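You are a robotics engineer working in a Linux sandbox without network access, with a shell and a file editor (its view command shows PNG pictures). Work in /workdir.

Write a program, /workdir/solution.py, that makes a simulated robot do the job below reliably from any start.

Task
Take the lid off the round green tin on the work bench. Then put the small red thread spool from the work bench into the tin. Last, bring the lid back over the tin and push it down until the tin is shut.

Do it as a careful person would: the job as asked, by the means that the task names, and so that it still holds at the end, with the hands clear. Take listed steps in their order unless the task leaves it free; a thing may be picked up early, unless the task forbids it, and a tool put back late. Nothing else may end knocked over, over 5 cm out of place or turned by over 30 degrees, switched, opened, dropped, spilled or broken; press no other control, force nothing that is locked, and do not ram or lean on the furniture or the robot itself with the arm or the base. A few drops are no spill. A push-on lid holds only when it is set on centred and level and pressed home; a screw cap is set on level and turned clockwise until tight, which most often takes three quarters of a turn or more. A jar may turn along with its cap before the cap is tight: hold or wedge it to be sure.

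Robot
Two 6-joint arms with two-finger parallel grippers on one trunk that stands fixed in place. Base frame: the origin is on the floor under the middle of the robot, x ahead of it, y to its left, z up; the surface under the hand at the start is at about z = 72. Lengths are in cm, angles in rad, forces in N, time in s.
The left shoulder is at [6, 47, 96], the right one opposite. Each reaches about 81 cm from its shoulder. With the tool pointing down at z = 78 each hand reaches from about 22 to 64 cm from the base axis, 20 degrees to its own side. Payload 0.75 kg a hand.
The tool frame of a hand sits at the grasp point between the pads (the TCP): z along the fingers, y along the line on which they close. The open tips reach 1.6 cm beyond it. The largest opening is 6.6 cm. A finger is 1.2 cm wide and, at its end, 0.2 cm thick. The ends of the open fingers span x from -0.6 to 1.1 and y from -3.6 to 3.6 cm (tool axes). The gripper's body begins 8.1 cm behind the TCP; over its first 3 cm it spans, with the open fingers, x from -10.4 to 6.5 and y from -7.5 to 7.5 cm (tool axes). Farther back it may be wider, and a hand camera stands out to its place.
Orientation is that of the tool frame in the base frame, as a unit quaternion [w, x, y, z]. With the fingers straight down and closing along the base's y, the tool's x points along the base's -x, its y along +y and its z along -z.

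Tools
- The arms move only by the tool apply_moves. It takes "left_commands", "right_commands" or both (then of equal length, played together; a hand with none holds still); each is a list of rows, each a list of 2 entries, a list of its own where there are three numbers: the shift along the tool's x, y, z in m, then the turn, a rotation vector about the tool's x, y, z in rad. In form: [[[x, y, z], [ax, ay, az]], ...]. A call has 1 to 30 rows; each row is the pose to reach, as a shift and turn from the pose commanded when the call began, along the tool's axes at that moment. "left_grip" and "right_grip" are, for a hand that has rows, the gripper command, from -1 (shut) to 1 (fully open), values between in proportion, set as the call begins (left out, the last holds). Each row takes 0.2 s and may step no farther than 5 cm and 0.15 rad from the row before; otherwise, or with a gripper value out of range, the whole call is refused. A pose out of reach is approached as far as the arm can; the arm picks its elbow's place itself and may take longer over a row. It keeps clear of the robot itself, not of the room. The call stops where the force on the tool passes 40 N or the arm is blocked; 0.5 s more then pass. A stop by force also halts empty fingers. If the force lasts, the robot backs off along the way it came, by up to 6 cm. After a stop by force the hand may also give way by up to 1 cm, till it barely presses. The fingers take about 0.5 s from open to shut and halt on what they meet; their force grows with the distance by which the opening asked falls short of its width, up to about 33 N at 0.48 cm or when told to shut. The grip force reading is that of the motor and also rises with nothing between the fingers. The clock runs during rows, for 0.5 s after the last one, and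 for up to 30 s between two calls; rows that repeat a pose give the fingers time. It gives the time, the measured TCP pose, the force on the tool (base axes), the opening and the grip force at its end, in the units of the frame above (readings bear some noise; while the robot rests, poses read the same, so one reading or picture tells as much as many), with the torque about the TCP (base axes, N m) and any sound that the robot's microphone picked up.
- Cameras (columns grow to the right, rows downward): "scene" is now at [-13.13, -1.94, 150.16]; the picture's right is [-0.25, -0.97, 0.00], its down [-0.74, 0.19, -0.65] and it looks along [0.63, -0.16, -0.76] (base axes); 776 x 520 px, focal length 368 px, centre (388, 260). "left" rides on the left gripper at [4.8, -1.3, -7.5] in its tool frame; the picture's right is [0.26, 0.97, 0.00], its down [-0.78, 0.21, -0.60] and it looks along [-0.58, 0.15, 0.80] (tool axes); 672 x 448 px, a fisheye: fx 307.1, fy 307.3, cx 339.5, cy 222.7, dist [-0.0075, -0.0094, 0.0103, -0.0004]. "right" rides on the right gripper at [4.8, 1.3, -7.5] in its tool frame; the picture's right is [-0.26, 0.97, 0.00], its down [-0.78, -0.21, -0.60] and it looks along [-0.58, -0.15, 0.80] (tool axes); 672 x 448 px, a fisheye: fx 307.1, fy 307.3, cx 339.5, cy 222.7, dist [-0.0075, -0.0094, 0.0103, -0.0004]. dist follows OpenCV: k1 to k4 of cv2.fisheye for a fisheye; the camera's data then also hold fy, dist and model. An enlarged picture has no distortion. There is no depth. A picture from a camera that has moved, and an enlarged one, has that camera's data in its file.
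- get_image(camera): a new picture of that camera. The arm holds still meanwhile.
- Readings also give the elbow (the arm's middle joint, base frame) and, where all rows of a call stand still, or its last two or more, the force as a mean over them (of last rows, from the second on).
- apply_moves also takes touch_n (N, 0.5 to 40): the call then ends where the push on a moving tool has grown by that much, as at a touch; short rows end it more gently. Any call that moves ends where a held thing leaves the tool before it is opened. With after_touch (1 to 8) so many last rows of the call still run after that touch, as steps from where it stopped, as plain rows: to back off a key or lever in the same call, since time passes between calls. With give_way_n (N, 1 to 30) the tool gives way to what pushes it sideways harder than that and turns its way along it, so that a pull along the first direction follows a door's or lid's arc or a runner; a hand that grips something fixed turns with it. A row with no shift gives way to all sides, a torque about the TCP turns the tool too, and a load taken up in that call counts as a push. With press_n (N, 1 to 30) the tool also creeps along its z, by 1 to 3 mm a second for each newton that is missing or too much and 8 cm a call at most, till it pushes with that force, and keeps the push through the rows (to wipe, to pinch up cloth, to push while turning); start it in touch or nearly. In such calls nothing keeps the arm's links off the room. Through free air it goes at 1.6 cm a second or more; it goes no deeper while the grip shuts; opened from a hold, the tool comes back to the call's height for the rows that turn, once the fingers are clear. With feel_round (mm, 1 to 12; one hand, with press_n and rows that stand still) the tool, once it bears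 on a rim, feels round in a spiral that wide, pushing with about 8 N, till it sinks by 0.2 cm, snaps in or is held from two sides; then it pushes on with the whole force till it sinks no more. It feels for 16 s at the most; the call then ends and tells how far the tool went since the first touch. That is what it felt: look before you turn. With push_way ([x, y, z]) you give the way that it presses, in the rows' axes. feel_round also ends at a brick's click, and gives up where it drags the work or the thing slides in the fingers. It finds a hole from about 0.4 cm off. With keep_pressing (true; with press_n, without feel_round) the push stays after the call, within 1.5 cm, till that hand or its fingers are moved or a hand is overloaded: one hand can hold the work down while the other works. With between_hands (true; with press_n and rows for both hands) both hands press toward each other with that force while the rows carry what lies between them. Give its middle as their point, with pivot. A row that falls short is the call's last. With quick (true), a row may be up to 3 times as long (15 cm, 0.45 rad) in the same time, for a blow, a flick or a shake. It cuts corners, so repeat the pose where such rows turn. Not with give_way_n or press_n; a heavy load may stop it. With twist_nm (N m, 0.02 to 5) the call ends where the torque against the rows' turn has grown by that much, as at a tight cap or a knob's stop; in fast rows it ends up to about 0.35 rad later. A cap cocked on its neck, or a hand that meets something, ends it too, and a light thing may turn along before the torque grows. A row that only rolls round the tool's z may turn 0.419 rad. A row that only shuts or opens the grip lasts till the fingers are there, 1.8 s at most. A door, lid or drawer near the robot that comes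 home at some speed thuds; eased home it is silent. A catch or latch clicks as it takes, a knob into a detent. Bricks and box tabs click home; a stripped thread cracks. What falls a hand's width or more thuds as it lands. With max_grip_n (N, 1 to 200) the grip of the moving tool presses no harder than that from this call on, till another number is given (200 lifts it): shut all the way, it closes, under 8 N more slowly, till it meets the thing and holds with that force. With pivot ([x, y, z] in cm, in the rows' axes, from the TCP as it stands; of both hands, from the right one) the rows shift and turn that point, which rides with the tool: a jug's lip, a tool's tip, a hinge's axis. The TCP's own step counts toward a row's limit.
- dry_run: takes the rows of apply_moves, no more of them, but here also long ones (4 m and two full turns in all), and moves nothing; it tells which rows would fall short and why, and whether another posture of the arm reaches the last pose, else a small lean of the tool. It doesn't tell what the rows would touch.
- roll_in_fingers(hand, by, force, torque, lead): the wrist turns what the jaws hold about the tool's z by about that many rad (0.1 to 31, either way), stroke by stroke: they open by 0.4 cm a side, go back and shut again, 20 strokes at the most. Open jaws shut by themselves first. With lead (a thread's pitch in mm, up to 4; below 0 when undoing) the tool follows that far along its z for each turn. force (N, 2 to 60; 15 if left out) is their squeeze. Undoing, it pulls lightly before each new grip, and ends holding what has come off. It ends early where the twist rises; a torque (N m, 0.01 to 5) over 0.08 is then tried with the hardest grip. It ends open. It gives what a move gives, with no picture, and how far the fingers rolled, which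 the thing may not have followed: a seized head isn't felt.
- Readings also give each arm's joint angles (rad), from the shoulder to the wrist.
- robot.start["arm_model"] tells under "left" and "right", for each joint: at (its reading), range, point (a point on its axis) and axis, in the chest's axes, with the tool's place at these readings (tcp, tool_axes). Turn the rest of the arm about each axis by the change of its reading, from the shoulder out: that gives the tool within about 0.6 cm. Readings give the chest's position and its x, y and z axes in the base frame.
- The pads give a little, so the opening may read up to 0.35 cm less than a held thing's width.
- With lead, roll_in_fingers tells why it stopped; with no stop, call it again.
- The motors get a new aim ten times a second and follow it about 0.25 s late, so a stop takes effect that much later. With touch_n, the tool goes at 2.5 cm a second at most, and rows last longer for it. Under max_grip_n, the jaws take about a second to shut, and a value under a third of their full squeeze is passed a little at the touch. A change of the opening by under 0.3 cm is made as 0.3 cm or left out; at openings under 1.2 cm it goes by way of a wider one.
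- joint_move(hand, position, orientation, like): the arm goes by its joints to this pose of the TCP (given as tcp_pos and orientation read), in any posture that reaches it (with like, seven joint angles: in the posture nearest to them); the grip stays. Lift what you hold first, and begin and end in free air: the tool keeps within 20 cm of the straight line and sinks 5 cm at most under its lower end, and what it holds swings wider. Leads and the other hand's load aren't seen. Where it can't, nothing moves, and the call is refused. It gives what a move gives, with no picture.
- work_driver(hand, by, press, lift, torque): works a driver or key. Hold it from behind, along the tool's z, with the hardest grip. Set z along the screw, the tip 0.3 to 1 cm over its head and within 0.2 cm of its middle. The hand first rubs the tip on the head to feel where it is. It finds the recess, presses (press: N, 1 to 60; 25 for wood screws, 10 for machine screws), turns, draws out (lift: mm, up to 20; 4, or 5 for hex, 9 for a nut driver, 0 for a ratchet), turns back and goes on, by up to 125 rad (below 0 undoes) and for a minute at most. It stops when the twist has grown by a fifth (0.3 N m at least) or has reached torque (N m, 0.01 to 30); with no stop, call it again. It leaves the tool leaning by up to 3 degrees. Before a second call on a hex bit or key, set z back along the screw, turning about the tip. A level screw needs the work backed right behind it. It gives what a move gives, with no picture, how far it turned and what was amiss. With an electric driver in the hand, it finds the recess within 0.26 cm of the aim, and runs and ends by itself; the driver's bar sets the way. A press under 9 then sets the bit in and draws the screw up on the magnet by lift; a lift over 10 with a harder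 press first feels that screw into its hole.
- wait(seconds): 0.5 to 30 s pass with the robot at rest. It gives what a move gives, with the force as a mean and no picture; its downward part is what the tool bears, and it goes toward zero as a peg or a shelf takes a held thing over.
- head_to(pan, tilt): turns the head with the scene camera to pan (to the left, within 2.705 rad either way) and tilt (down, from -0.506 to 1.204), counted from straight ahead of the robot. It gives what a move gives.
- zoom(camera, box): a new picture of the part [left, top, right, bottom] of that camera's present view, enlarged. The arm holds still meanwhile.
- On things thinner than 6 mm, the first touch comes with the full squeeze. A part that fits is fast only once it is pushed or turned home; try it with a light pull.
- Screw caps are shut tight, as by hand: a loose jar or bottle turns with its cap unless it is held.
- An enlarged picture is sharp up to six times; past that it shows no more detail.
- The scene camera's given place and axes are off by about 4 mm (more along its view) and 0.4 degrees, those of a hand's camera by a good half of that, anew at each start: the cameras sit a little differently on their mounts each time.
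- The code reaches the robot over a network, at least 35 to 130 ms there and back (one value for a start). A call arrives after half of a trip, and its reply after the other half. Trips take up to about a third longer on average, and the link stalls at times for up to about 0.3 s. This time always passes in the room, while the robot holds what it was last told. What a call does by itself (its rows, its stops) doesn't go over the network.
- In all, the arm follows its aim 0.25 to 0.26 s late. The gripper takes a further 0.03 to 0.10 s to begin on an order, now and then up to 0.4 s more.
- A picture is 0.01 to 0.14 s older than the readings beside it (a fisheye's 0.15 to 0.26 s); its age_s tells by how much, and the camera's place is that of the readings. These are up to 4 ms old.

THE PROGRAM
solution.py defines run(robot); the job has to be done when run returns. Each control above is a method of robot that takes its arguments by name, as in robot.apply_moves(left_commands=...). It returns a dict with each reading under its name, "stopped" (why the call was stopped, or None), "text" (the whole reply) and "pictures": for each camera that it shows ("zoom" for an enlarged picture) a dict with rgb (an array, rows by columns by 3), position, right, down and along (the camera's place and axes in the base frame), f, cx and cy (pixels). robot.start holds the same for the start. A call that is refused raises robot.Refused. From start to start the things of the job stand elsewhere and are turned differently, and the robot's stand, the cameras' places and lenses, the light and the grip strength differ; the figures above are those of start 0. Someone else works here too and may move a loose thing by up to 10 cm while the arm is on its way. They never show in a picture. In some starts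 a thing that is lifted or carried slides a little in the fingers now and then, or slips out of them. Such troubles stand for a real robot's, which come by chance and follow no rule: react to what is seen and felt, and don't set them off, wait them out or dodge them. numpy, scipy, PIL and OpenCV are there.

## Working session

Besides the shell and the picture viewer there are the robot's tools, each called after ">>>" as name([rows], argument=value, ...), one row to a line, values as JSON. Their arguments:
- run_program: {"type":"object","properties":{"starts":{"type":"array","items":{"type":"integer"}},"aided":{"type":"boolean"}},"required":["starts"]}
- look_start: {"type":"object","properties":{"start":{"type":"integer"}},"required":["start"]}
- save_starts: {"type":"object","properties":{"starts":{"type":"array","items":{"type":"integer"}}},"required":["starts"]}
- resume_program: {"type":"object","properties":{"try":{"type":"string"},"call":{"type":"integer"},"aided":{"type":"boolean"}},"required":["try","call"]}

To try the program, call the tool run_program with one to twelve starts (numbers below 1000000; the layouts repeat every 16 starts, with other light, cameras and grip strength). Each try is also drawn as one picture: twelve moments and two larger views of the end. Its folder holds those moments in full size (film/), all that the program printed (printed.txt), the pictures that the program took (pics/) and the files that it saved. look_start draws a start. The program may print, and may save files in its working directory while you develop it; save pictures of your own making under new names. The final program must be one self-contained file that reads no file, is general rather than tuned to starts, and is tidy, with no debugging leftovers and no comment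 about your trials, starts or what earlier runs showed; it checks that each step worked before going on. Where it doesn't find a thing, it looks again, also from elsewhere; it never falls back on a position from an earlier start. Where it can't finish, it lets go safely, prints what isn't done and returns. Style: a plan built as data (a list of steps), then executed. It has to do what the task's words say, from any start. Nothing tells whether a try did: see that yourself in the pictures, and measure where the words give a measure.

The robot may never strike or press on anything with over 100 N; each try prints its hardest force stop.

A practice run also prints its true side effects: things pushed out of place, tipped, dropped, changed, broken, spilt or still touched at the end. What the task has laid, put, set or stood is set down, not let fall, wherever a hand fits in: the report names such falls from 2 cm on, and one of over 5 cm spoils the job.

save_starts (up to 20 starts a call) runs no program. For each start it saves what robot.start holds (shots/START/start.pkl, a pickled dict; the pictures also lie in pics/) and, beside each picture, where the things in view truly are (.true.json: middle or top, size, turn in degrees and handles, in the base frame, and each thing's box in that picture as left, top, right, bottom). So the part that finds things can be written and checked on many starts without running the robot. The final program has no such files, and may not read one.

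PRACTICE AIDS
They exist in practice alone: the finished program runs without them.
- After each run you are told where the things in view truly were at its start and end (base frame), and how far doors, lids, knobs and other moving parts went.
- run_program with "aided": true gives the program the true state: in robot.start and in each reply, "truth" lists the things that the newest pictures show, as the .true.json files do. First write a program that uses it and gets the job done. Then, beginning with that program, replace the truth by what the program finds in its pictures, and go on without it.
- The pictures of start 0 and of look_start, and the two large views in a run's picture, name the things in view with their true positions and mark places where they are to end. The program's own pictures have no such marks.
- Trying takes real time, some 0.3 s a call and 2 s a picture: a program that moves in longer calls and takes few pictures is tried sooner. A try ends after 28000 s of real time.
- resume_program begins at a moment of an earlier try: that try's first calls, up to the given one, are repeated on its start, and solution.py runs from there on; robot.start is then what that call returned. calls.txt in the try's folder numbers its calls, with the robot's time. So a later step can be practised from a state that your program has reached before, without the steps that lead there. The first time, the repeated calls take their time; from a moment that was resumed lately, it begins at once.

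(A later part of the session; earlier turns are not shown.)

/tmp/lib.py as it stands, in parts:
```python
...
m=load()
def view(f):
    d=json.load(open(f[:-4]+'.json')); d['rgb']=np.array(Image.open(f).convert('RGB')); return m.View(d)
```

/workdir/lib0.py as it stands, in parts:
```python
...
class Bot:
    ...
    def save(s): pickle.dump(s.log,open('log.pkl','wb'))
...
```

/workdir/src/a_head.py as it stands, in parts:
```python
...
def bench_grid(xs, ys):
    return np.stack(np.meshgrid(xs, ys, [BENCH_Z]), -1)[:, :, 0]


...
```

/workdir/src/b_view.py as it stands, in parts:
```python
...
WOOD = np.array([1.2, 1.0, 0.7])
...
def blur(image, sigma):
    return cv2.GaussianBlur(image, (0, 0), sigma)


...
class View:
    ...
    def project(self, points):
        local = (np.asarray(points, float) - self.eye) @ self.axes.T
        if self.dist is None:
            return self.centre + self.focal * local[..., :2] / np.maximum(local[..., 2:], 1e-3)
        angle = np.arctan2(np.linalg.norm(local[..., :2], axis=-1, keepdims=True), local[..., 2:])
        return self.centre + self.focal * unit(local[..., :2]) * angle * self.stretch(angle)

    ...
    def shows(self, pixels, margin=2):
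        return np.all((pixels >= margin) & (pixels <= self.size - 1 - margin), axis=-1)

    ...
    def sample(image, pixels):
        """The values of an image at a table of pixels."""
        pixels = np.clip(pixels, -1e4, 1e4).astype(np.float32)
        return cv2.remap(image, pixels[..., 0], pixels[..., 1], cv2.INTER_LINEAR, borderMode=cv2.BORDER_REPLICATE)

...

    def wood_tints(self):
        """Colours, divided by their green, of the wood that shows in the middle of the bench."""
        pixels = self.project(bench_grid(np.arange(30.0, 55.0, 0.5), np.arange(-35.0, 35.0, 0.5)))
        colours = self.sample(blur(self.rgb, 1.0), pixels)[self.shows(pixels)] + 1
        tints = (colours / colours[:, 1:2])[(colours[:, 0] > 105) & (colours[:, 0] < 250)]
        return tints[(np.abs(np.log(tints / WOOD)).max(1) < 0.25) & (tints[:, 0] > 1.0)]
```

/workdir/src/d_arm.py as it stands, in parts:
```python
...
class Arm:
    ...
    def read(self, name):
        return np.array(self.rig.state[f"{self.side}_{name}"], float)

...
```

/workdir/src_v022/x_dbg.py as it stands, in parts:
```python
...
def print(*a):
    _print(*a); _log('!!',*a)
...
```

```bash
cd /workdir; cat src/f_steps.py src/g_plan.py; cat src/x_dbg.py; cat /tmp/aug.py /tmp/lib.py
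```

```text
# ---------------------------------------------------------------- handling things

Load = namedtuple("Load", "name pose origin")  # its pose in the hand, and the hand's pose when it was taken

EASY_STRETCH, FULL_STRETCH = 54.0, 57.3
KNOB_IN_HAND = np.array([0.45, 0.0, 0.7])
KNOB_OPENING, SPOOL_OPENING = 4.6, 5.2
KNOB_GRIP, SPOOL_GRIP = 200, 15
LIGHT_PUSH, FIRM_PUSH, HARDEST_PUSH = 13, 16, 30


def close_in(arm, pose, see, hand_pose, stages):
    """Go to hand_pose(pose) by way of offsets in the tool's axes, looking again at each; gives the pose last seen."""
    stage = 0
    for _ in range(len(stages) + 6):
        goal, rot = hand_pose(pose)
        arm.move(goal + rot @ stages[stage], rot, 6.0 if stage else 11.0)
        pose = see(arm, pose)
        if norm(hand_pose(pose)[0] - goal) > (1.3 if stage else 2.5):
            if stage:
                arm.move(goal + rot @ stages[0], rot, 6.0)
            stage = 0
        elif stage + 1 < len(stages):
            stage += 1
        else:
            return pose
    raise Setback("the hand does not get into place")


def settle(arm, target, within, carried=np.zeros(3)):
    """Bring a point, given in the tool's axes, to a target by small corrections, or just clear of what lies below."""
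    for _ in range(4):
        point = arm.point(carried)
        if point[2] > target[2] and arm.read("contact_force")[2] > LIGHT_PUSH:
            arm.relax()
            point, target = arm.point(carried), at_height(target, point[2] + 0.35)
        if abs(point[2] - target[2]) > 0.3:
            arm.nudge(point, target)
        elif distances(point, target) > within:
            arm.nudge(point, at_height(target, point[2]))


def take(arm, name, pose, widths, force):
    arm.grip(0.0, force)
    if not widths[0] < arm.read("opening") < widths[1]:
        raise Setback(f"the fingers missed the {name}")
    arm.load = Load(name, arm.in_hand(pose), (arm.pos, arm.rot))


def lower(arm, target, carried=np.zeros(3), depth=3.5):
    """Sink over a target until the hand or its load bears on something; tells whether it does.

    A short step may also fail because a joint sticks, so it takes a longer one to be sure.
    """
    step, bottom = 0.013 * arm.distance(target), arm.point(carried)[2] - depth
    while arm.point(carried)[2] > bottom:
        point = arm.point(carried)
        arm.nudge(point, at_height(target, point[2] - step), pressing=True)
        before, point = point, arm.point(carried)
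        if before[2] - point[2] < 0.4 * step:
            arm.nudge(point, at_height(target, point[2]), pressing=True, sink=2.0 * step)
            if point[2] - arm.point(carried)[2] < 0.7 * step:
                return True
    return False


def let_go(arm, opening):
    arm.load = None
    arm.grip(opening)


def set_down(arm, goal, rot, opening):
    arm.move(goal + 1.2 * UP, rot, 6.0)
    if not lower(arm, goal):
        raise Setback(f"the {arm.load.name} found nothing to rest on")
    arm.relax()
    let_go(arm, opening)


# ---------------------------------------------------------------- the lid

def on_tin(lid, tin):
    """Whether the lid lies on the tin as a shut one does."""
    return norm(lid.origin - along(tin, LID_SEAT)) < 2.5 and angle_between(lid.axis, UP) < 0.15


def lid_lean(job, arm):
    """As much lean as keeps the elbow well bent at the tin and at the lid."""
    excess = max(arm.distance(job.tin.origin), arm.distance(job.lid.origin)) - (EASY_STRETCH - 0.5)
    return float(np.arcsin(np.clip(excess / WRIST_LENGTH, 0.0, 0.48)))


def find_lid_and_tin(job):
    locate_lid(job)
    locate_tin(job)


def grip_lid(job):
    """Take the lid by its knob. If it sits on the tin, note how both stand: it has to go back just so."""
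    untouched = last_sound(job) != "pop" and on_tin(job.lid, job.tin)
    if untouched or job.lid_hand is None:
        job.lid_hand = min(job.rig.arms, key=lambda arm: arm.distance(job.lid.origin) + 5.0 * (arm.side == "left"))
    arm = job.lid_hand
    lean = lid_lean(job, arm)

    def hand_pose(lid):
        rot = swing(UP, lid.axis) @ tool_axes(arm.bearing(lid.origin), lean)
        return along(lid, KNOB_HEIGHT) - rot @ KNOB_IN_HAND, rot

    arm.grip(KNOB_OPENING)
    lid = close_in(arm, job.lid, see_lid, hand_pose, [[1.5, 0.0, -8.0], [0.0, 0.0, -2.8], [0.0, 0.0, -0.3]])
    settle(arm, along(lid, KNOB_HEIGHT), 0.2, KNOB_IN_HAND)
    job.pressed = False
    take(arm, "lid", lid, (1.5, 2.4), KNOB_GRIP)
    job.lid = see_held_lid(arm)
    if untouched:
        locate_tin(job)
        job.seat = Pose(job.lid.origin - job.tin.origin, job.lid.axis)


def see_held_lid(arm):
    lid = see_lid(arm, arm.in_room(arm.load.pose), held=True)
    if norm(along(arm.in_hand(lid), KNOB_HEIGHT) - KNOB_IN_HAND) > 1.8:
        raise Setback("the knob is not between the fingers")
    arm.load = arm.load._replace(pose=arm.in_hand(lid))
    return lid


def carry_lid(arm, target, speed=10.0):
    """Move the held lid to a pose, with the hand facing it from the shoulder."""
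    lid = arm.in_room(arm.load.pose)
    rot = swing(UP, target.axis) @ turn(UP * (arm.bearing(target.origin) - arm.bearing(lid.origin))) \
        @ swing(lid.axis, UP) @ arm.rot
    arm.move(target.origin - rot @ arm.load.pose.origin, rot, speed)


def lift_lid(job):
    """Lift the lid straight up until it is well above the rim."""
    arm = job.lid_hand
    lid = arm.in_room(arm.load.pose)
    way = lid.axis if angle_between(lid.axis, UP) < 0.1 else UP
    arm.move(arm.pos + 2.5 * way, None, 2.5)
    lowest = rings(arm.in_room(arm.load.pose), LID_SHAPE[:1], 24)[0, :, 2].min()
    arm.move(arm.pos + max(BENCH_Z + TIN_HEIGHT + 2.5 - lowest, 1.0) * way, None, 6.0)
    job.lid = see_held_lid(arm)


def lay_lid_aside(job):
    arm = job.lid_hand
    spots, room = bare_spots(job)
    apart, reach = distances(spots, job.tin.origin), distances(spots, arm.chain.shoulder)
    cost = 10.0 * np.maximum(LID_RADIUS + 2.5 - room, 0.0) + 0.2 * apart + 2.0 * np.maximum(np.abs(reach - 42.0) - 9.0, 0.0)
    cost[apart < TIN_RADIUS + LID_RADIUS + 3.5] = np.inf
    spot = spots[cost.argmin()]
    if room[cost.argmin()] < LID_RADIUS - 1.5:
        raise Setback("there is no room for the lid on the bench")
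    level = job.seat.axis
    carry_lid(arm, Pose(at_height(spot, job.lid.origin[2]), level))
    lid = see_held_lid(arm)
    set_down(arm, arm.pos + spot - lid.origin, swing(lid.axis, level) @ arm.rot, KNOB_OPENING)
    park(arm)


def tin_is_open(job):
    find_lid_and_tin(job)
    return job.lid.origin[2] < BENCH_Z + 2.0 and distances(job.lid.origin, job.tin.origin) > TIN_RADIUS + LID_RADIUS - 1


def last_sound(job):
    """What the lid was last heard to do: it comes off with a pop and goes home with a snap."""
    return next((word for word in reversed(job.rig.sounds) if word in ("pop", "snap")), None)


def seat_of_lid(job):
    """Where the lid has to go, in terms of the readings of the arm that holds it."""
    return Pose(job.tin.origin + job.seat.origin, job.seat.axis)


def hang_lid_over_tin(job):
    arm = job.lid_hand
    for turn_count in range(8):
        seat = seat_of_lid(job)
        carry_lid(arm, Pose(along(seat, 3.6), seat.axis))
        job.lid = see_held_lid(arm)
        locate_tin(job)
        seat = seat_of_lid(job)
        if distances(job.lid.origin, seat.origin) < 0.7 and angle_between(job.lid.axis, seat.axis) < 0.03 + 0.004 * turn_count:
            return
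    raise Setback("the lid does not come to hang level over the tin")


def ease_lid_on(job):
    """Lower the lid; where its skirt rides on the rim, ease it toward its high side. Tells whether it went on."""
    arm, seat = job.lid_hand, seat_of_lid(job)
    aim = along(seat, 2.5)
    arm.nudge(job.lid.origin, aim)
    for _ in range(4):
        settle(arm, at_height(aim, arm.point(arm.load.pose.origin)[2]), 0.13, arm.load.pose.origin)
        if not lower(arm, aim, arm.load.pose.origin, 4.5):
            break
        if last_sound(job) == "snap":
            return True
        job.lid = see_held_lid(arm)
        if job.lid.origin[2] - seat.origin[2] < 0.45 and angle_between(job.lid.axis, seat.axis) < 0.04:
            return True
        aim = job.lid.origin + 0.45 * unit(at_height(seat.axis - job.lid.axis, 0.0))
        if distances(aim, seat.origin) > 1.5:
            break
        arm.nudge(job.lid.origin, job.lid.origin + 0.25 * UP)
    return False


def set_lid_on_tin(job):
    for _ in range(3):
        lift_lid(job)
        hang_lid_over_tin(job)
        if ease_lid_on(job):
            return
    raise Setback("the lid keeps riding on the rim")


def push_lid_home(job):
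    """Ease off, let go and press with the open fingertips: the least rise of a hand on the knob would undo the lid."""
    arm = job.lid_hand
    arm.press(-0.8)
    let_go(arm, KNOB_OPENING)
    for _ in range(12):
        force = arm.press(0.6)
        job.pressed |= force > FIRM_PUSH
        if force > HARDEST_PUSH or job.pressed and last_sound(job) == "snap":
            break
    park(arm)


def tin_is_shut(job):
    find_lid_and_tin(job)
    return job.pressed and last_sound(job) == "snap" and on_tin(job.lid, job.tin)


# ---------------------------------------------------------------- the spool

WayIn = namedtuple("WayIn", "lean height short")  # the TCP's height over the floor, and how far short of the middle
Grasp = namedtuple("Grasp", "pos rot slack")  # slack: below 0 by as much as reach or room is lacking

SPOOL_STAGES = np.array([[4.0, 0.0, -11.0], [0.5, 0.0, -4.8], [0.0, 0.0, -0.3]])
CAMERA_IN_HAND = np.array([4.8, 0.0, -7.5])
MARGIN = 1.1


def hand_outline():
    """Points on the opened fingers, the camera and the underside of the gripper's body, in the tool's axes."""
    z = np.arange(1.6, -8.1, -0.8)
    stations = [-6.0, -4.0, 0.0, 1.6]
    edges = np.interp(z, stations, [-1.4, -1.2, -0.3, 0.0]), np.interp(z, stations, [3.5, 2.7, 1.4, 1.0])
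    y = SPOOL_OPENING / 2 + np.interp(z, stations, [2.0, 1.5, 0.6, 0.3])
    fingers = [np.column_stack([x, side * y, z]) for x in edges for side in (-1, 1)]
    camera = np.mgrid[3.8:5.9, -2.5:2.6, -6.5:-6.0].reshape(3, -1).T
    body = np.mgrid[-10.5:6.6, -7.5:7.6, -8.1:-8.0].reshape(3, -1).T
    return np.vstack([*fingers, camera, body])


def room_to_spare(points, tin):
    """By how much more than a safe margin some points keep off the tin's wall."""
    above = np.maximum(points[..., 2] - tin.origin[2] - TIN_HEIGHT, 0.0)
    return float(np.hypot(distances(points, tin.origin) - TIN_RADIUS, above).min()) - MARGIN


def upright(spool):
    return abs(spool.axis[2]) > 0.7


def foot_of(spool):
    return spool.origin - (SPOOL_HEIGHT / 2 if upright(spool) else SPOOL_RADIUS) * UP


def pose_in_tin(arm, tin, way):
    heading = arm.bearing(tin.origin)
    back = -np.array([np.cos(heading), np.sin(heading), 0.0])
    return along(tin, TIN_FLOOR + way.height) + way.short * back, tool_axes(heading, way.lean)


def grasp_of_spool(arm, spool, tin, way):
    """As near to facing the spool from the shoulder as its lie allows, with the tin out of the hand's way and view."""
    bearing = arm.bearing(spool.origin)
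    rolls = np.radians(np.arange(-90, 91, 15))
    if not upright(spool):
        rolls = (np.arctan2(spool.axis[1], spool.axis[0]) - bearing + np.pi / 2) % np.pi - np.pi / 2 + np.pi * np.arange(-1, 2)
        rolls = rolls[np.abs(rolls) < 2.0]
    choices = []
    for roll in rolls:
        rot = tool_axes(bearing + roll, way.lean)
        pos = foot_of(spool) + way.height * UP - at_height(rot @ KNOB_IN_HAND, 0.0)
        swept = pos + (hand_outline() + SPOOL_STAGES[:, None]) @ rot.T
        sight = np.linspace(spool.origin, pos + rot @ (SPOOL_STAGES[0] + CAMERA_IN_HAND), 60)
        room, reach = min(room_to_spare(swept, tin), room_to_spare(sight, tin)), FULL_STRETCH + 1 - arm.stretch(pos, rot)
        choices.append((min(room, 0.7) + min(reach, 0.0) - 0.5 * abs(roll), Grasp(pos, rot, min(2.0 * room, reach, 0.0))))
    return max(choices, key=lambda choice: choice[0])[1]


def way_into_tin(arm, tin, spool):
    """The best way for this hand to take the spool and set it on the tin's floor, with its slack and its ease."""
    def merit(way):
        pos, rot = pose_in_tin(arm, tin, way)
        taking = arm.stretch(foot_of(spool) + way.height * UP, tool_axes(arm.bearing(spool.origin), way.lean))
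        reach, room = FULL_STRETCH - max(arm.stretch(pos, rot), taking), room_to_spare(pos + hand_outline() @ rot.T, tin)
        return min(reach, room, 0.0), 0.3 * min(reach, 3.0) + min(room, 1.0) - 0.6 * way.height - way.lean

    heights = (3.1, 3.7, 4.3) if upright(spool) else (2.4, 2.8)
    best = max((WayIn(lean, height, short) for lean in np.arange(0.1, 0.41, 0.05) for height in heights
                for short in np.arange(0.0, 4.6, 0.75)), key=merit)
    slack, ease = merit(best)
    return (min(slack, grasp_of_spool(arm, spool, tin, best).slack), ease), best


def grip_spool(job, arm, way):
    """Take the spool as planned from the head's view; the hand's own view leads it there."""
    grasp = grasp_of_spool(arm, job.spool, job.tin, way)

    def hand_pose(spool):
        if distances(spool.origin, job.spool.origin) > 4.0 or upright(spool) != upright(job.spool):
            raise Setback("the spool has moved")
        return grasp.pos + spool.origin - job.spool.origin, grasp.rot

    arm.grip(SPOOL_OPENING)
    spool = close_in(arm, job.spool, see_spool, hand_pose, SPOOL_STAGES)
    settle(arm, hand_pose(spool)[0], 0.2)
    take(arm, "spool", spool, (1.15, 3.2), SPOOL_GRIP)


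def choose_spool_hand(job):
    """Look afresh and choose the hand for the spool; tells by how much even that hand lacks reach or room."""
    locate_tin(job)
    locate_spool(job)
    (slack, _), job.way, job.spool_hand = max(((*way_into_tin(arm, job.tin, job.spool), arm) for arm in job.rig.arms),
                                              key=lambda choice: choice[0])
    return -slack


def pick_up_spool(job):
    """Take the spool with a hand that also reaches into the tin; if none does, the other brings it nearer first."""
    if choose_spool_hand(job) > 0.0:
        taker, giver = sorted(job.rig.arms, key=lambda arm: arm.distance(job.tin.origin))
        pass_spool_on(job, giver, taker)
        if choose_spool_hand(job) > MARGIN:
            raise Setback("neither hand reaches both the spool and the tin's floor")
    grip_spool(job, job.spool_hand, job.way)


def pass_spool_on(job, arm, other):
    """Set the spool down on bare wood where both hands reach it, if this hand can take it."""
    spots, room = bare_spots(job, job.spool)
    reach = np.maximum(distances(spots, arm.chain.shoulder), distances(spots, other.chain.shoulder))
    apart = distances(spots, job.tin.origin) - TIN_RADIUS
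    spot = spots[np.argmin(np.maximum(reach, EASY_STRETCH) + 2.0 * np.maximum(6.5 - room, 0.0)
                           + np.maximum(7.0 - apart, 0.0) + 0.05 * distances(spots, job.spool.origin))]
    excess = max(arm.distance(spot), arm.distance(job.spool.origin)) - EASY_STRETCH
    way = WayIn(float(np.arcsin(np.clip(excess / WRIST_LENGTH, 0.1, 0.4))), 3.1 if upright(job.spool) else 2.4, 0.0)
    if grasp_of_spool(arm, job.spool, job.tin, way).slack < -MARGIN:
        return
    grip_spool(job, arm, way)
    goal, height = at_height(spot, arm.pos[2]), BENCH_Z + TIN_HEIGHT + 2.0 + way.height
    rot = tool_axes(arm.bearing(spot) if upright(job.spool) else other.bearing(spot) + np.pi, way.lean)
    lift_to(arm, height, 7.0)
    arm.move(at_height(spot, height), rot, 9.0)
    set_down(arm, goal, rot, SPOOL_OPENING)
    park(arm)


def set_spool_in_tin(job):
    arm, way = job.spool_hand, job.way
    over = TIN_HEIGHT + 2.0

    def hand_pose(tin):
        pos, rot = pose_in_tin(arm, tin, way)
        return pos + over * UP, rot

    lift_to(arm, arm.pos[2] + over, 7.0)
    tin = close_in(arm, job.tin, lambda arm, _: see_tin(job, arm), hand_pose, [[8.0, 0.0, -2.0], [0.0, 0.0, 0.0]])
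    goal, rot = pose_in_tin(arm, tin, way)
    set_down(arm, goal, rot, SPOOL_OPENING - 0.8)
    park(arm)


def spool_is_in_tin(job):
    locate_tin(job)
    if find_spool(job.rig.enlarged(job.tin.origin, 42.0), job.tin.origin, TIN_RADIUS - 1.0, 0.02, 0.01).score > 0.4:
        return True
    locate_spool(job)
    return distances(job.spool.origin, job.tin.origin) < TIN_RADIUS - 1.0


def spool_is_not_outside(job):
    """With the tin shut, make sure that nobody has meanwhile put the spool back on the bench."""
    return find_spool(job.rig.enlarged(job.tin.origin, 70.0), job.tin.origin, 25.0, 0.02, 0.01).score < 0.6


# ---------------------------------------------------------------- the plan

Step = namedtuple("Step", "aim moves check tries back", defaults=[0])  # back: how many steps a failure undoes


def look_round(job):
    for arm in job.rig.arms:
        park(arm)
    job.rig.turn_head(0.0)
    find_lid_and_tin(job)


def things_are_found(job):
    return job.lid is not None and job.tin is not None


PLAN = [
    Step("find the tin and its lid", [look_round], things_are_found, tries=2),
    Step("take the lid off the tin", [locate_lid, grip_lid, lift_lid, lay_lid_aside], tin_is_open, tries=8),
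    Step("put the spool into the tin", [pick_up_spool, set_spool_in_tin], spool_is_in_tin, tries=8),
    Step("shut the tin", [locate_lid, grip_lid, set_lid_on_tin, push_lid_home], tin_is_shut, tries=8),
    Step("see that the spool has stayed inside", [], spool_is_not_outside, tries=2, back=3),
]


def clear_hands(job):
    """Put back what a hand still holds, open it and draw it away."""
    for arm in job.rig.arms:
        try:
            if arm.load is not None:
                pos, rot = arm.load.origin
                height = max(arm.pos[2], pos[2] + 3.0, SAFE_Z - 4.0)
                lift_to(arm, height, 5.0)
                arm.move(at_height(pos, height), rot)
                arm.move(pos + 1.2 * UP, rot, 6.0)
                lower(arm, pos)
                arm.relax()
        except Setback as setback:
            print(f"While putting it back: {setback}.")
        try:
            if arm.read("opening") < KNOB_OPENING - 0.5:
                let_go(arm, KNOB_OPENING)
            park(arm)
        except Setback as setback:
            print(f"While drawing back: {setback}.")


def attempt(job, step):
    """Make the moves of a step, clear the hands if one fails, and tell whether its aim is reached."""
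    try:
        for move in step.moves:
            move(job)
    except Setback as setback:
        print(f"Trying to {step.aim}: {setback}.")
        clear_hands(job)
    try:
        return step.check(job)
    except Setback as setback:
        print(f"Checking on the step to {step.aim}: {setback}.")
        return False


def run(robot):
    job, failures, index = Job(robot), [0] * len(PLAN), 0
    while index < len(PLAN):
        step = PLAN[index]
        if attempt(job, step):
            index += 1
            continue
        failures[index] += 1
        if failures[index] == step.tries or job.vain_searches >= 3:
            clear_hands(job)
            print("Not done: " + "; ".join(later.aim for later in PLAN[index:]) + ".")
            return
        index -= step.back
    print("Done: the spool is in the tin and the tin is shut.")


import time as _time
np.set_printoptions(precision=2,suppress=True,linewidth=250)
_TR={}
_print=print
def _log(*a):
    with open('dbg.txt','a') as f: _print(*a,file=f)
def print(*a):
    _print(*a); _log('!!',*a)
def _tr():
    o=[]
    for n,k,dz in (('lid','L',1.68),('biscuit tin','T',4.2),('thread spool','S',0)):
        if n in _TR: o.append(f"{k}{np.array(_TR[n]['centre'])-[0,0,dz]}/{_TR[n].get('tilt')}")
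    return ' '.join(o)
_call=Rig.call
def call(self,name,**a):
    r=_call(self,name,**a)
    if 'truth' in r:
        for t in r['truth']: _TR[t['name']]=t
    self.n=getattr(self,'n',0)+1
    if name=='apply_moves':
        import json
        with open('calls.jsonl','a') as f: _print(json.dumps(dict(n=self.n,a=a,r={k:v for k,v in r.items() if k.startswith(('left','right','stopped'))}),default=lambda x:np.asarray(x).tolist()),file=f)
    self.extra=[l for l in r['text'].split('\n') if not l.startswith(('t:','left_','right_','chest','head p','right joints','left joints','taken'))] if name=='apply_moves' else []
    return r
Rig.call=call
def _show(arm,tag,*x):
    L=arm.rig.state
    _log('   ',arm.rig.n,tag,arm.side[0],'t',L['t'],'p',arm.pos,*x,'F',arm.read('contact_force').round().astype(int),'ld',(arm.lead*1000).round().astype(int),'o',arm.read('opening'),*[e.replace('the commanded pose is now the measured one','') for e in arm.rig.extra],_tr())
def _wrapm(name):
    f=getattr(Arm,name)
    def g(self,*a,**k):
        if name=='nudge': c=self.rot.T@(a[0]-self.pos)
        try: return f(self,*a,**k)
        finally:
            x=['e',self.pos-a[0]] if name=='move' else ['e',self.pos+self.rot@c-a[1]] if name=='nudge' else []
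            _show(self,name,*x)
    setattr(Arm,name,g)
for _n in ('move','nudge','relax','grip','press'): _wrapm(_n)
def _ps(p): return 'None' if p is None else f"{p.origin} tilt {np.degrees(p.axis[:2])}"
def _wrapf(name):
    f=globals()[name]
    def g(*a,**k):
        g.depth[0]+=1; t0=_time.time()
        try: r=f(*a,**k)
        finally: g.depth[0]-=1
        if g.depth[0]==0: _log('  *',name,'hand' if a[0].dist is not None else 'scene',round(r.score,2),_ps(r.pose),'%.1fs'%(_time.time()-t0))
        return r
    g.depth=_D
    globals()[name]=g
_D=[0]
for _n in ('find_lid','find_tin','fit_tin','find_spool','fit_spool'): _wrapf(_n)
def _wraps(f):
    def g(job):
        _log('==',f.__name__); r=f(job)
        if r is not None: _log('== ->',r)
        return r
    return g
PLAN=[s._replace(moves=[_wraps(m) for m in s.moves],check=_wraps(s.check)) for s in PLAN]
_w=way_into_tin
def way_into_tin(*a):
    r=_w(*a); _log('  way',a[0].side,r); return r
import json as _json
_play=Arm.play
def play(self,start,path,pressing):
    lead0=self.lead.copy(); import inspect; who=[f.function for f in inspect.stack(0)[1:5]]
    try: return _play(self,start,path,pressing)
    finally:
        with open('joints.txt','a') as f: _print(_json.dumps(dict(n=self.rig.n,side=self.side,who=who,pressing=pressing,q0=start.tolist(),goal=path[-1].tolist(),q1=self.joints.tolist(),lead0=lead0.tolist(),lead1=self.lead.tolist())),file=f)
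Arm.play=play
for _n in ('hang_lid_over_tin','ease_lid_on','pass_spool_on'): globals()[_n]=(lambda f:(lambda *a:(_log('--',f.__name__),f(*a))[1]))(globals()[_n])
import sys;sys.path.insert(0,'/tmp')
from lib import *
from multiprocessing import Pool
AUG={'none':lambda x,r:x,'dark':lambda x,r:x*0.75,'bright':lambda x,r:np.minimum(x*1.22,255),
 'blur':lambda x,r:m.blur(x,1.1),'noise':lambda x,r:np.clip(x+r.normal(0,6,x.shape),0,255),
 'pale':lambda x,r:0.8*x+0.2*x.mean(-1,keepdims=True),'vivid':lambda x,r:np.clip(1.2*x-0.2*x.mean(-1,keepdims=True),0,255),
 'warm':lambda x,r:np.minimum(x*[1.08,1,0.92],255),'cool':lambda x,r:np.minimum(x*[0.93,1,1.08],255)}
def pic(f,aug,rng):
    d=json.load(open(f[:-4]+'.json')); d['rgb']=AUG[aug](np.array(Image.open(f).convert('RGB')).astype(np.float32),rng); return d
def pose(l):
    v=re.findall(r'\[([^\]]*)\]',l); t=np.radians(np.array(v[1].split(),float))
    return m.Pose(np.array(v[0].split(),float),np.r_[t,np.sqrt(max(1-t@t,0))])
def do(a):
    d,aug=a; rng=np.random.default_rng(1); out=[]
    rig=m.Rig.__new__(m.Rig); rig.wood={}
    for cam in ('scene','left','right'): rig.balanced(cam,pic(f'{d}/pics/000_{cam}.png',aug,rng))
    L=open(d+'/dbg.txt').read().split('\n')
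    fs=sorted(f for f in glob.glob(d+'/pics/*.png') if f.endswith(('left.png','right.png')) and '000_' not in f)
    groups=[];prev=False
    for l in L:
        h=' hand ' in l and l.startswith('  *')
        if h and not prev: groups.append([])
        if h: groups[-1].append(l)
        prev=h
    def rec(kind,f,fit,ref): out.append((kind,aug,f[14:].replace('/pics/',':'),round(fit.score,2),9 if fit.pose is None else round(m.norm(fit.pose.origin-ref.origin),2)))
    for g,f in list(zip(groups,fs))[:24]:
        l=max(g,key=lambda l:float(l.split()[3]))
        if float(l.split()[3])<0.45: continue
        ref=pose(l); V=rig.balanced(f.split('_')[-1][:-4],pic(f,aug,rng))
        guess=m.Pose(ref.origin+rng.normal(0,0.3,3),m.unit(ref.axis+rng.normal(0,0.015,3)))
        if 'lid' in l:
            k=m.along(guess,3.15); rec('hand lid',f,m.best_of([m.fit_lid(V,guess,5),m.find_lid(V,k,k[2]+np.array([-.9,0,.9]),m.tilted_axes(guess.axis,.15,.07))]),ref)
        elif 'spool' in l: rec('hand spool',f,m.fit_spool(V,[guess],1.0,0.08),ref)
        else: rec('hand tin',f,m.fit_tin(V,m.fit_tin(V,m.Pose(guess.origin,m.UP),3,True,2.0).pose,5,True),ref)
    zs=sorted(glob.glob(d+'/pics/*zoom.png'))
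    first=lambda key:pose(next(l for l in L if key in l and 'None' not in l))
    V=rig.balanced('scene',pic(zs[0],aug,rng)); lid=m.lid_anywhere(V); rec('head lid',zs[0],lid,first('find_lid scene'))
    T=first('find_tin scene'); rec('head tin',zs[0],m.find_tin(V,m.BENCH_MIDDLE,45.,first('find_lid scene')),T)
    if any('find_spool scene' in l for l in L): rec('head spool',zs[0],m.find_spool(V,m.BENCH_MIDDLE,55.,.02,.01),first('find_spool scene'))
    V=rig.balanced('scene',pic(zs[2],aug,rng)); rec('close tin',zs[2],m.fit_tin(V,T,2,False,1.5),T)
    return out
augs=sys.argv[2].split(',') if len(sys.argv)>2 else list(AUG)
with Pool(os.cpu_count()) as P: R=sum(P.map(do,[(d,a) for d in sorted(glob.glob('/workdir/runs/'+sys.argv[1])) for a in augs],1),[])
import pickle; pickle.dump(R,open('/tmp/aug.pkl','wb'))
for kind in sorted({r[0] for r in R}):
    print(kind)
    for a in augs:
        Q=[r for r in R if r[0]==kind and r[1]==a]; lo=min(Q,key=lambda r:r[3]); hi=max(Q,key=lambda r:r[4])
        print('  ',a,len(Q),'p5',np.percentile([r[3] for r in Q],5).round(2),'min',lo[3],lo[2],'| err p95',np.percentile([r[4] for r in Q],95).round(2),'max',hi[4],hi[2])
import re,glob,json,numpy as np,types,os,cv2
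from PIL import Image
np.set_printoptions(precision=2,suppress=True,linewidth=200)
def load():
    m=types.ModuleType('m'); exec(''.join(open('/workdir/src/'+f+'.py').read() for f in 'a_head b_view c1_green c2_spool d_arm e_look f_steps g_plan'.split()),m.__dict__); return m
m=load()
def view(f):
    d=json.load(open(f[:-4]+'.json')); d['rgb']=np.array(Image.open(f).convert('RGB')); return m.View(d)
```

```bash
cd /workdir; ls runs | tail -50; ls runs/024_start69/pics | grep png | tr '\n' ' '; python3 -c "
from PIL import Image
fs=['000_left','053_left','055_left','079_left']
ims=[Image.open(f'runs/024_start69/pics/{f}.png').convert('RGB') for f in fs]
W=Image.new('RGB',(1344,896))
for i,im in enumerate(ims): W.paste(im,((i%2)*672,(i//2)*448))
W.save('/tmp/m69.png')"
```

```text
020_start57
020_start58
020_start59
020_start60
020_start61
021_start55
021_start58
021_start60
022_start62
022_start63
022_start64
022_start65
022_start66
022_start67
023_start68
023_start70
023_start71
023_start72
023_start74
023_start76
024_start55
024_start58
024_start60
024_start69
024_start73
024_start78
025_start80
025_start81
025_start82
025_start83
025_start84
025_start85
025_start86
025_start87
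025_start88
025_start89
025_start90
025_start91
026_start100
026_start101
026_start83
026_start91
026_start92
026_start93
026_start94
026_start95
026_start96
026_start97
026_start98
026_start99
000_left.png 000_right.png 000_scene.png 005_scene.png 006_zoom.png 007_zoom.png 008_zoom.png 009_zoom.png 013_right.png 015_right.png 017_right.png 022_right.png 023_zoom.png 026_right.png 027_zoom.png 030_right.png 044_zoom.png 045_zoom.png 046_zoom.png 047_zoom.png 051_left.png 053_left.png 055_left.png 060_zoom.png 061_left.png 071_zoom.png 072_zoom.png 073_zoom.png 074_zoom.png 075_zoom.png 079_left.png 081_left.png 083_left.png 103_zoom.png 104_zoom.png 109_left.png 111_left.png 113_left.png 118_zoom.png 119_left.png 122_zoom.png 123_left.png 133_zoom.png 134_zoom.png 135_zoom.png 139_right.png 141_right.png 143_right.png 147_right.png 150_right.png 152_right.png 153_zoom.png 156_right.png 157_zoom.png 164_right.png 172_zoom.png 173_zoom.png 174_zoom.png 
```

View /tmp/m69.png

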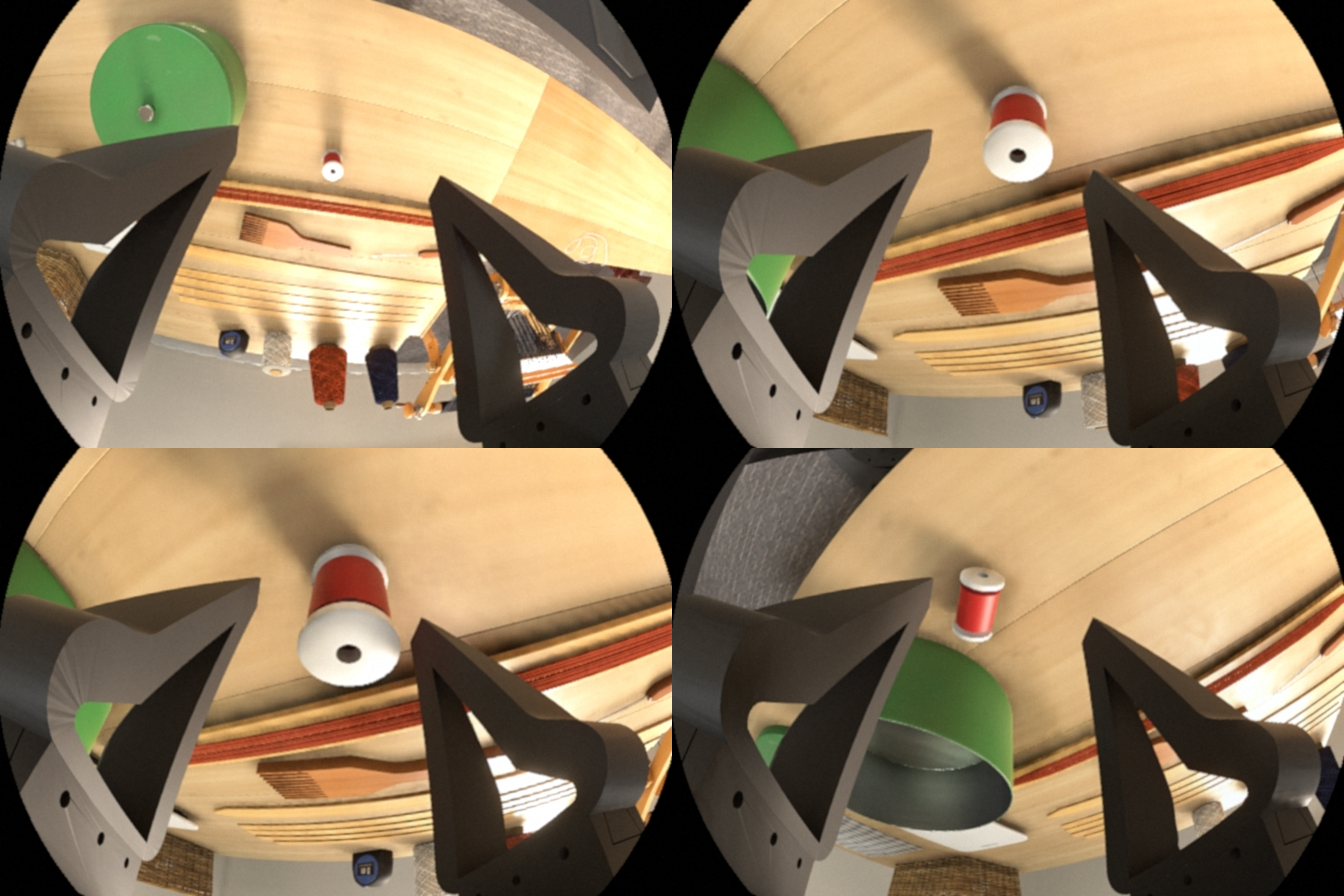

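```bash
cd /workdir; cat > /tmp/wb.py <<'E'
import sys;sys.path.insert(0,'/tmp')
from lib import *
for d in sys.argv[1:]:
  for cam in ('left','right'):
    for f in sorted(glob.glob(d+f'/pics/*{cam}.png'))[:7]:
        V=view(f); t=V.wood_tints()
        pixels = V.project(m.bench_grid(np.arange(30.0, 55.0, 0.5), np.arange(-35.0, 35.0, 0.5)))
        c = V.sample(m.blur(V.rgb, 1.0), pixels)[V.shows(pixels)] + 1
        tt=c/c[:,1:2]; ok=(np.abs(np.log(tt / m.WOOD)).max(1) < 0.25) & (tt[:, 0] > 1.0)&(c[:,0]>105)
        s=''
        for lo,hi in ((105,170),(170,210),(210,235),(235,250),(250,300)):
            k=ok&(c[:,0]>=lo)&(c[:,0]<hi)
            s+=f' | {k.sum():4d} '+(str(np.median(tt[k],0)[::2]) if k.sum()>5 else '           ')
        print(f[-25:],len(t),np.median(t,0)[::2] if len(t) else None,s)
E
python3 /tmp/wb.py runs/024_start69 runs/025_start85 runs/026_start96
```

```text
start69/pics/000_left.png 2328 [1.21 0.71]  |  335 [1.24 0.7 ] |  612 [1.22 0.69] |  870 [1.21 0.72] |  511 [1.21 0.72] | 1856 [1.15 0.73]
start69/pics/051_left.png 2701 [1.12 0.88]  | 1864 [1.11 0.89] |  216 [1.23 0.7 ] |  255 [1.23 0.7 ] |  366 [1.22 0.71] |  958 [1.17 0.72]
start69/pics/053_left.png 2240 [1.21 0.72]  | 1179 [1.11 0.89] |  261 [1.23 0.69] |  515 [1.23 0.7 ] |  285 [1.22 0.72] |  159 [1.2  0.71]
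start69/pics/055_left.png 1626 [1.22 0.72]  |  832 [1.11 0.88] |  217 [1.23 0.69] |  406 [1.23 0.7 ] |  171 [1.22 0.73] |  151 [1.21 0.72]
start69/pics/061_left.png 1543 [1.2  0.73]  |  465 [1.12 0.74] |  318 [1.22 0.71] |  296 [1.21 0.72] |  464 [1.2  0.74] |  129 [1.2  0.73]
start69/pics/079_left.png 2267 [1.21 0.72]  |  615 [1.19 0.72] |  389 [1.22 0.69] |  587 [1.21 0.72] |  676 [1.18 0.74] |  468 [1.17 0.74]
start69/pics/081_left.png 992 [1.21 0.72]  |  397 [1.14 0.75] |  374 [1.22 0.7 ] |  122 [1.22 0.72] |   99 [1.22 0.73] |  821 [1.13 0.74]
tart69/pics/000_right.png 3236 [1.19 0.73]  |  387 [1.19 0.72] |  680 [1.21 0.71] | 1237 [1.19 0.73] |  932 [1.17 0.74] |  936 [1.12 0.75]
tart69/pics/013_right.png 1493 [1.22 0.71]  |  318 [1.23 0.69] |  673 [1.22 0.7 ] |  242 [1.21 0.72] |  260 [1.19 0.72] |    0            
tart69/pics/015_right.png 721 [1.22 0.7 ]  |  224 [1.25 0.68] |  305 [1.22 0.69] |   67 [1.23 0.7 ] |  125 [1.21 0.72] |  120 [1.2  0.72]
tart69/pics/017_right.png 526 [1.22 0.7 ]  |  188 [1.25 0.68] |  182 [1.23 0.69] |   28 [1.2  0.72] |  128 [1.21 0.72] |    1            
tart69/pics/022_right.png 565 [1.21 0.71]  |  126 [1.25 0.67] |  147 [1.23 0.69] |   22 [1.19 0.72] |  270 [1.2  0.72] |  375 [1.15 0.73]
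tart69/pics/026_right.png 326 [1.22 0.69]  |  103 [1.25 0.67] |  124 [1.23 0.69] |   14 [1.14 0.75] |   85 [1.2  0.72] |  335 [1.16 0.73]
tart69/pics/030_right.png 402 [1.23 0.73]  |  161 [1.2  0.73] |   80 [1.25 0.75] |   78 [1.32 0.68] |   83 [1.22 0.73] |  373 [1.1  0.74]
start85/pics/000_left.png 954 [1.19 0.7 ]  |  105 [1.16 0.72] |  299 [1.19 0.7 ] |  298 [1.19 0.7 ] |  252 [1.19 0.71] | 3251 [1.04 0.73]
start85/pics/048_left.png 1569 [1.13 0.85]  | 1012 [1.11 0.86] |  199 [1.19 0.7 ] |  156 [1.2 0.7] |  202 [1.2  0.71] | 1387 [1.11 0.72]
start85/pics/050_left.png 928 [1.19 0.72]  |  496 [1.12 0.86] |  145 [1.2 0.7] |  139 [1.19 0.7 ] |  148 [1.19 0.71] |  879 [1.12 0.72]
start85/pics/052_left.png 858 [1.2 0.7]  |  288 [1.2  0.71] |  171 [1.2 0.7] |  194 [1.2 0.7] |  205 [1.2 0.7] |  401 [1.16 0.73]
start85/pics/058_left.png 1060 [1.17 0.73]  |  453 [1.05 0.85] |  250 [1.18 0.72] |  186 [1.19 0.72] |  171 [1.18 0.73] |  616 [1.11 0.75]
start85/pics/062_left.png 980 [1.06 0.87]  |  777 [1.05 0.88] |   94 [1.16 0.72] |   56 [1.17 0.72] |   53 [1.17 0.72] |  196 [1.05 0.73]
tart85/pics/000_right.png 3940 [1.17 0.73]  |  248 [1.17 0.73] |  474 [1.17 0.73] |  803 [1.19 0.73] | 2415 [1.17 0.73] |  127 [1.14 0.74]
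tart85/pics/013_right.png 1437 [1.2  0.71]  |  215 [1.2  0.71] |  377 [1.21 0.69] |  611 [1.2  0.72] |  234 [1.18 0.73] |   81 [1.16 0.73]
tart85/pics/015_right.png 855 [1.21 0.7 ]  |  274 [1.22 0.67] |  364 [1.21 0.7 ] |  213 [1.18 0.73] |    4             |    0            
tart85/pics/017_right.png 579 [1.21 0.7 ]  |  202 [1.22 0.68] |  228 [1.21 0.7 ] |  103 [1.19 0.73] |   46 [1.18 0.73] |    5            
tart85/pics/020_right.png 626 [1.2  0.72]  |  109 [1.23 0.67] |  164 [1.21 0.7 ] |  208 [1.19 0.72] |  145 [1.18 0.72] |   11 [1.14 0.74]
tart85/pics/024_right.png 386 [1.21 0.7 ]  |   83 [1.23 0.67] |  187 [1.21 0.69] |   97 [1.19 0.72] |   19 [1.18 0.73] |    0            
tart85/pics/028_right.png 489 [1.19 0.73]  |  159 [1.21 0.72] |   82 [1.26 0.72] |  103 [1.26 0.71] |  145 [1.17 0.74] |  166 [1.09 0.77]
start96/pics/000_left.png 3616 [1.17 0.79]  |  364 [1.18 0.76] |  926 [1.18 0.78] | 2218 [1.17 0.79] |  108 [1.09 0.85] |    0            
start96/pics/253_left.png 2288 [1.17 0.79]  |  530 [1.18 0.78] | 1670 [1.17 0.79] |   88 [1.15 0.77] |    0             |    0            
start96/pics/256_left.png 2376 [1.18 0.78]  |  408 [1.18 0.75] |  750 [1.18 0.78] | 1201 [1.18 0.78] |   17 [1.22 0.68] |    0            
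start96/pics/272_left.png 2323 [1.17 0.79]  |  423 [1.18 0.78] |  898 [1.18 0.79] |  967 [1.16 0.79] |   35 [1.17 0.71] |    0            
start96/pics/275_left.png 2425 [1.18 0.78]  |  315 [1.18 0.75] |  476 [1.18 0.77] | 1337 [1.18 0.78] |  297 [1.18 0.79] |   10 [1.23 0.67]
start96/pics/291_left.png 2317 [1.17 0.79]  |  374 [1.17 0.78] |  515 [1.18 0.79] | 1270 [1.17 0.79] |  158 [1.15 0.79] |   11 [1.15 0.71]
start96/pics/294_left.png 2393 [1.18 0.78]  |  447 [1.18 0.75] |  999 [1.18 0.78] |  947 [1.18 0.78] |    0             |    0            
tart96/pics/000_right.png 3852 [1.18 0.79]  | 1284 [1.19 0.79] | 2568 [1.17 0.8 ] |    0             |    0             |    0            
tart96/pics/016_right.png 811 [1.19 0.79]  |  769 [1.19 0.79] |   42 [1.18 0.81] |    0             |    0             |    0            
tart96/pics/018_right.png 416 [1.19 0.8 ]  |  309 [1.19 0.79] |  107 [1.19 0.81] |    0             |    0             |    0            
tart96/pics/020_right.png 309 [1.18 0.81]  |  146 [1.2  0.79] |  163 [1.18 0.81] |    0             |    0             |    0            
tart96/pics/024_right.png 89 [1.2  0.78]  |   82 [1.2  0.78] |    7 [1.17 0.85] |    0             |    0             |    0            
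tart96/pics/029_right.png 24 [1.2  0.76]  |   24 [1.2  0.76] |    0             |    0             |    0             |    0            
tart96/pics/032_right.png 176 [1.15 0.81]  |   24 [1.08 0.89] |  135 [1.16 0.8 ] |   17 [1.15 0.81] |    0             |    0            
```

```bash
cd /workdir; python3 - <<'E'
s=open('src/b_view.py').read()
old=s[s.index('    def wood_tints'):]
new='''    def wood_tints(self):
        """Colours, divided by their green, of the well lit wood that shows in the middle of the bench."""
        pixels = self.project(bench_grid(np.arange(30.0, 55.0, 0.5), np.arange(-35.0, 35.0, 0.5)))
        colours = self.sample(blur(self.rgb, 1.0), pixels) * self.shows(pixels)[..., None] + 1
        red = colours[..., 0]
        tints = (colours / colours[..., 1:2])[(red > max(0.7 * np.percentile(red, 92), 105)) & (red < 250)]
        return tints[(np.abs(np.log(tints / WOOD)).max(1) < 0.25) & (tints[:, 0] > np.maximum(1.3 * tints[:, 2], 1.0))]
'''
open('src/b_view.py','w').write(s.replace(old,new))
E
cat > /tmp/wb2.py <<'E'
import sys;sys.path.insert(0,'/tmp')
from lib import *
from multiprocessing import Pool
def do(d):
    out=[]
    for cam,pats in (('scene',('scene','zoom')),('left',('left',)),('right',('right',))):
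        best=[m.WOOD];hist=[]
        for f in sorted(sum((glob.glob(d+f'/pics/*{p}.png') for p in pats),[])):
            t=view(f).wood_tints()
            if len(t)>len(best): best=t; hist.append((f.split('/')[-1][:3],len(t),np.median(t,0)[::2]))
        out.append((d,cam,hist))
    return out
with Pool(os.cpu_count()) as P: R=sum(P.map(do,sorted(glob.glob('/workdir/runs/02[2-6]*'))),[])
for d,cam,h in R:
    a=np.array([x[2] for x in h]) if h else np.zeros((1,2))
    if not h or np.ptp(a,axis=0).max()>0.025 or h[0][1]<500 or a[-1,0]/a[-1,1]<1.52: print(d[14:],cam,h)
a=np.array([h[-1][2] for d,c,h in R if h]); print(a.min(0),a.max(0),np.percentile(a[:,0]/a[:,1],[0,5,50,95,100]))
E
time python3 /tmp/wb2.py
```

```text
022_start62 scene [('000', 4575, array([1.17, 0.77], dtype=float32))]
022_start66 scene [('000', 4255, array([1.14, 0.8 ], dtype=float32)), ('005', 4317, array([1.15, 0.79], dtype=float32)), ('006', 4324, array([1.15, 0.79], dtype=float32)), ('007', 4325, array([1.15, 0.79], dtype=float32)), ('009', 4326, array([1.15, 0.79], dtype=float32)), ('110', 4362, array([1.14, 0.79], dtype=float32))]
023_start71 scene [('000', 5083, array([1.16, 0.78], dtype=float32)), ('163', 5107, array([1.16, 0.78], dtype=float32))]
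023_start72 scene [('000', 4735, array([1.14, 0.81], dtype=float32)), ('005', 4835, array([1.14, 0.81], dtype=float32)), ('150', 4929, array([1.15, 0.81], dtype=float32))]
023_start74 left [('000', 2863, array([1.11, 0.75], dtype=float32))]
024_start55 scene [('000', 4955, array([1.15, 0.76], dtype=float32)), ('005', 4957, array([1.15, 0.76], dtype=float32))]
024_start73 scene [('000', 3780, array([1.16, 0.78], dtype=float32)), ('005', 4069, array([1.16, 0.78], dtype=float32)), ('006', 4264, array([1.16, 0.78], dtype=float32)), ('007', 4266, array([1.16, 0.78], dtype=float32)), ('139', 4312, array([1.16, 0.78], dtype=float32)), ('141', 4339, array([1.16, 0.78], dtype=float32))]
024_start78 scene [('000', 5155, array([1.17, 0.77], dtype=float32)), ('005', 5161, array([1.17, 0.77], dtype=float32))]
025_start83 right [('000', 3565, array([1.09, 0.77], dtype=float32))]
025_start84 right [('000', 781, array([1.23, 0.71], dtype=float32)), ('013', 1009, array([1.27, 0.65], dtype=float32))]
025_start90 left [('000', 4484, array([1.12, 0.77], dtype=float32))]
025_start91 left [('000', 831, array([1.17, 0.76], dtype=float32)), ('048', 1639, array([1.17, 0.78], dtype=float32))]
026_start83 right [('000', 3565, array([1.09, 0.77], dtype=float32))]
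026_start91 left [('000', 831, array([1.17, 0.76], dtype=float32)), ('038', 1281, array([1.17, 0.78], dtype=float32))]
026_start93 scene [('000', 4338, array([1.12, 0.82], dtype=float32)), ('005', 4406, array([1.12, 0.81], dtype=float32)), ('114', 4470, array([1.13, 0.81], dtype=float32))]
026_start93 right [('000', 2476, array([1.16, 0.76], dtype=float32))]
026_start96 scene [('000', 2398, array([1.09, 0.8 ], dtype=float32)), ('005', 2557, array([1.1 , 0.81], dtype=float32)), ('006', 2761, array([1.1 , 0.81], dtype=float32)), ('009', 2767, array([1.1 , 0.81], dtype=float32)), ('087', 2824, array([1.1 , 0.81], dtype=float32)), ('248', 2831, array([1.1 , 0.81], dtype=float32)), ('267', 2835, array([1.1 , 0.81], dtype=float32))]
026_start96 left [('000', 3280, array([1.17, 0.79], dtype=float32))]
026_start96 right [('000', 3665, array([1.18, 0.79], dtype=float32))]
[1.09 0.65] [1.3  0.81] [1.36 1.45 1.64 1.86 1.97]
real	0m19.242s
user	0m29.757s
sys	0m3.138s
```

```bash
cd /workdir; sed -i 's/(tints\[:, 0\] > np.maximum(1.3 \* tints\[:, 2\], 1.0))/(tints[:, 0] > 1.0)/' src/b_view.py; sed -i 's/ or a\[-1,0\]\/a\[-1,1\]<1.52//' /tmp/wb2.py; python3 /tmp/wb2.py; time python3 /tmp/aug.py '02[456]*' none,bright,warm
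```

```text
025_start84 right [('000', 782, array([1.23, 0.71], dtype=float32)), ('013', 1018, array([1.27, 0.65], dtype=float32))]
026_start98 right [('000', 2079, array([1.23, 0.7 ], dtype=float32)), ('052', 2099, array([1.13, 0.77], dtype=float32))]
[1.09 0.65] [1.3  0.82] [1.33 1.45 1.63 1.86 1.97]
close tin
   none 30 p5 0.83 min 0.81 024_start73:008_zoom.png | err p95 0.05 max 0.05 025_start87:008_zoom.png
   bright 30 p5 0.85 min 0.85 024_start60:008_zoom.png | err p95 0.05 max 0.05 025_start87:008_zoom.png
   warm 30 p5 0.83 min 0.81 024_start73:008_zoom.png | err p95 0.05 max 0.05 025_start87:008_zoom.png
hand lid
   none 381 p5 0.67 min 0.5 026_start99:029_right.png | err p95 0.05 max 0.53 026_start95:028_right.png
   bright 381 p5 0.65 min 0.43 026_start98:093_right.png | err p95 0.04 max 0.16 025_start87:125_right.png
   warm 381 p5 0.65 min 0.44 026_start98:093_right.png | err p95 0.05 max 0.16 025_start87:125_right.png
hand spool
   none 137 p5 0.68 min 0.5 025_start80:050_left.png | err p95 0.24 max 0.73 025_start81:052_left.png
   bright 137 p5 0.67 min 0.5 025_start80:050_left.png | err p95 0.39 max 1.45 026_start97:082_right.png
   warm 137 p5 0.68 min 0.5 025_start80:050_left.png | err p95 0.32 max 0.74 025_start81:052_left.png
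hand tin
   none 57 p5 0.55 min 0.44 026_start98:063_right.png | err p95 0.23 max 0.36 024_start69:061_left.png
   bright 57 p5 0.0 min 0.0 025_start85:062_left.png | err p95 0.43 max 2.2 026_start95:065_left.png
   warm 57 p5 0.0 min 0.0 025_start85:062_left.png | err p95 1.14 max 10.32 026_start98:063_right.png
head lid
   none 30 p5 0.43 min 0.43 024_start58:006_zoom.png | err p95 0.02 max 0.06 026_start96:006_zoom.png
   bright 30 p5 0.43 min 0.43 025_start91:006_zoom.png | err p95 0.04 max 0.05 025_start91:006_zoom.png
   warm 30 p5 0.43 min 0.43 024_start58:006_zoom.png | err p95 0.03 max 0.06 026_start96:006_zoom.png
head spool
   none 29 p5 0.65 min 0.65 025_start82:006_zoom.png | err p95 0.03 max 0.03 025_start83:006_zoom.png
   bright 29 p5 0.65 min 0.64 025_start89:006_zoom.png | err p95 0.03 max 0.03 025_start83:006_zoom.png
   warm 29 p5 0.65 min 0.65 025_start82:006_zoom.png | err p95 0.03 max 0.04 026_start93:006_zoom.png
head tin
   none 30 p5 0.85 min 0.85 025_start81:006_zoom.png | err p95 0.01 max 0.01 024_start55:006_zoom.png
   bright 30 p5 0.85 min 0.84 025_start81:006_zoom.png | err p95 0.01 max 0.01 024_start55:006_zoom.png
   warm 30 p5 0.85 min 0.85 025_start81:006_zoom.png | err p95 0.01 max 0.01 024_start55:006_zoom.png
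real	3m20.630s
user	6m32.106s
sys	0m2.449s
```

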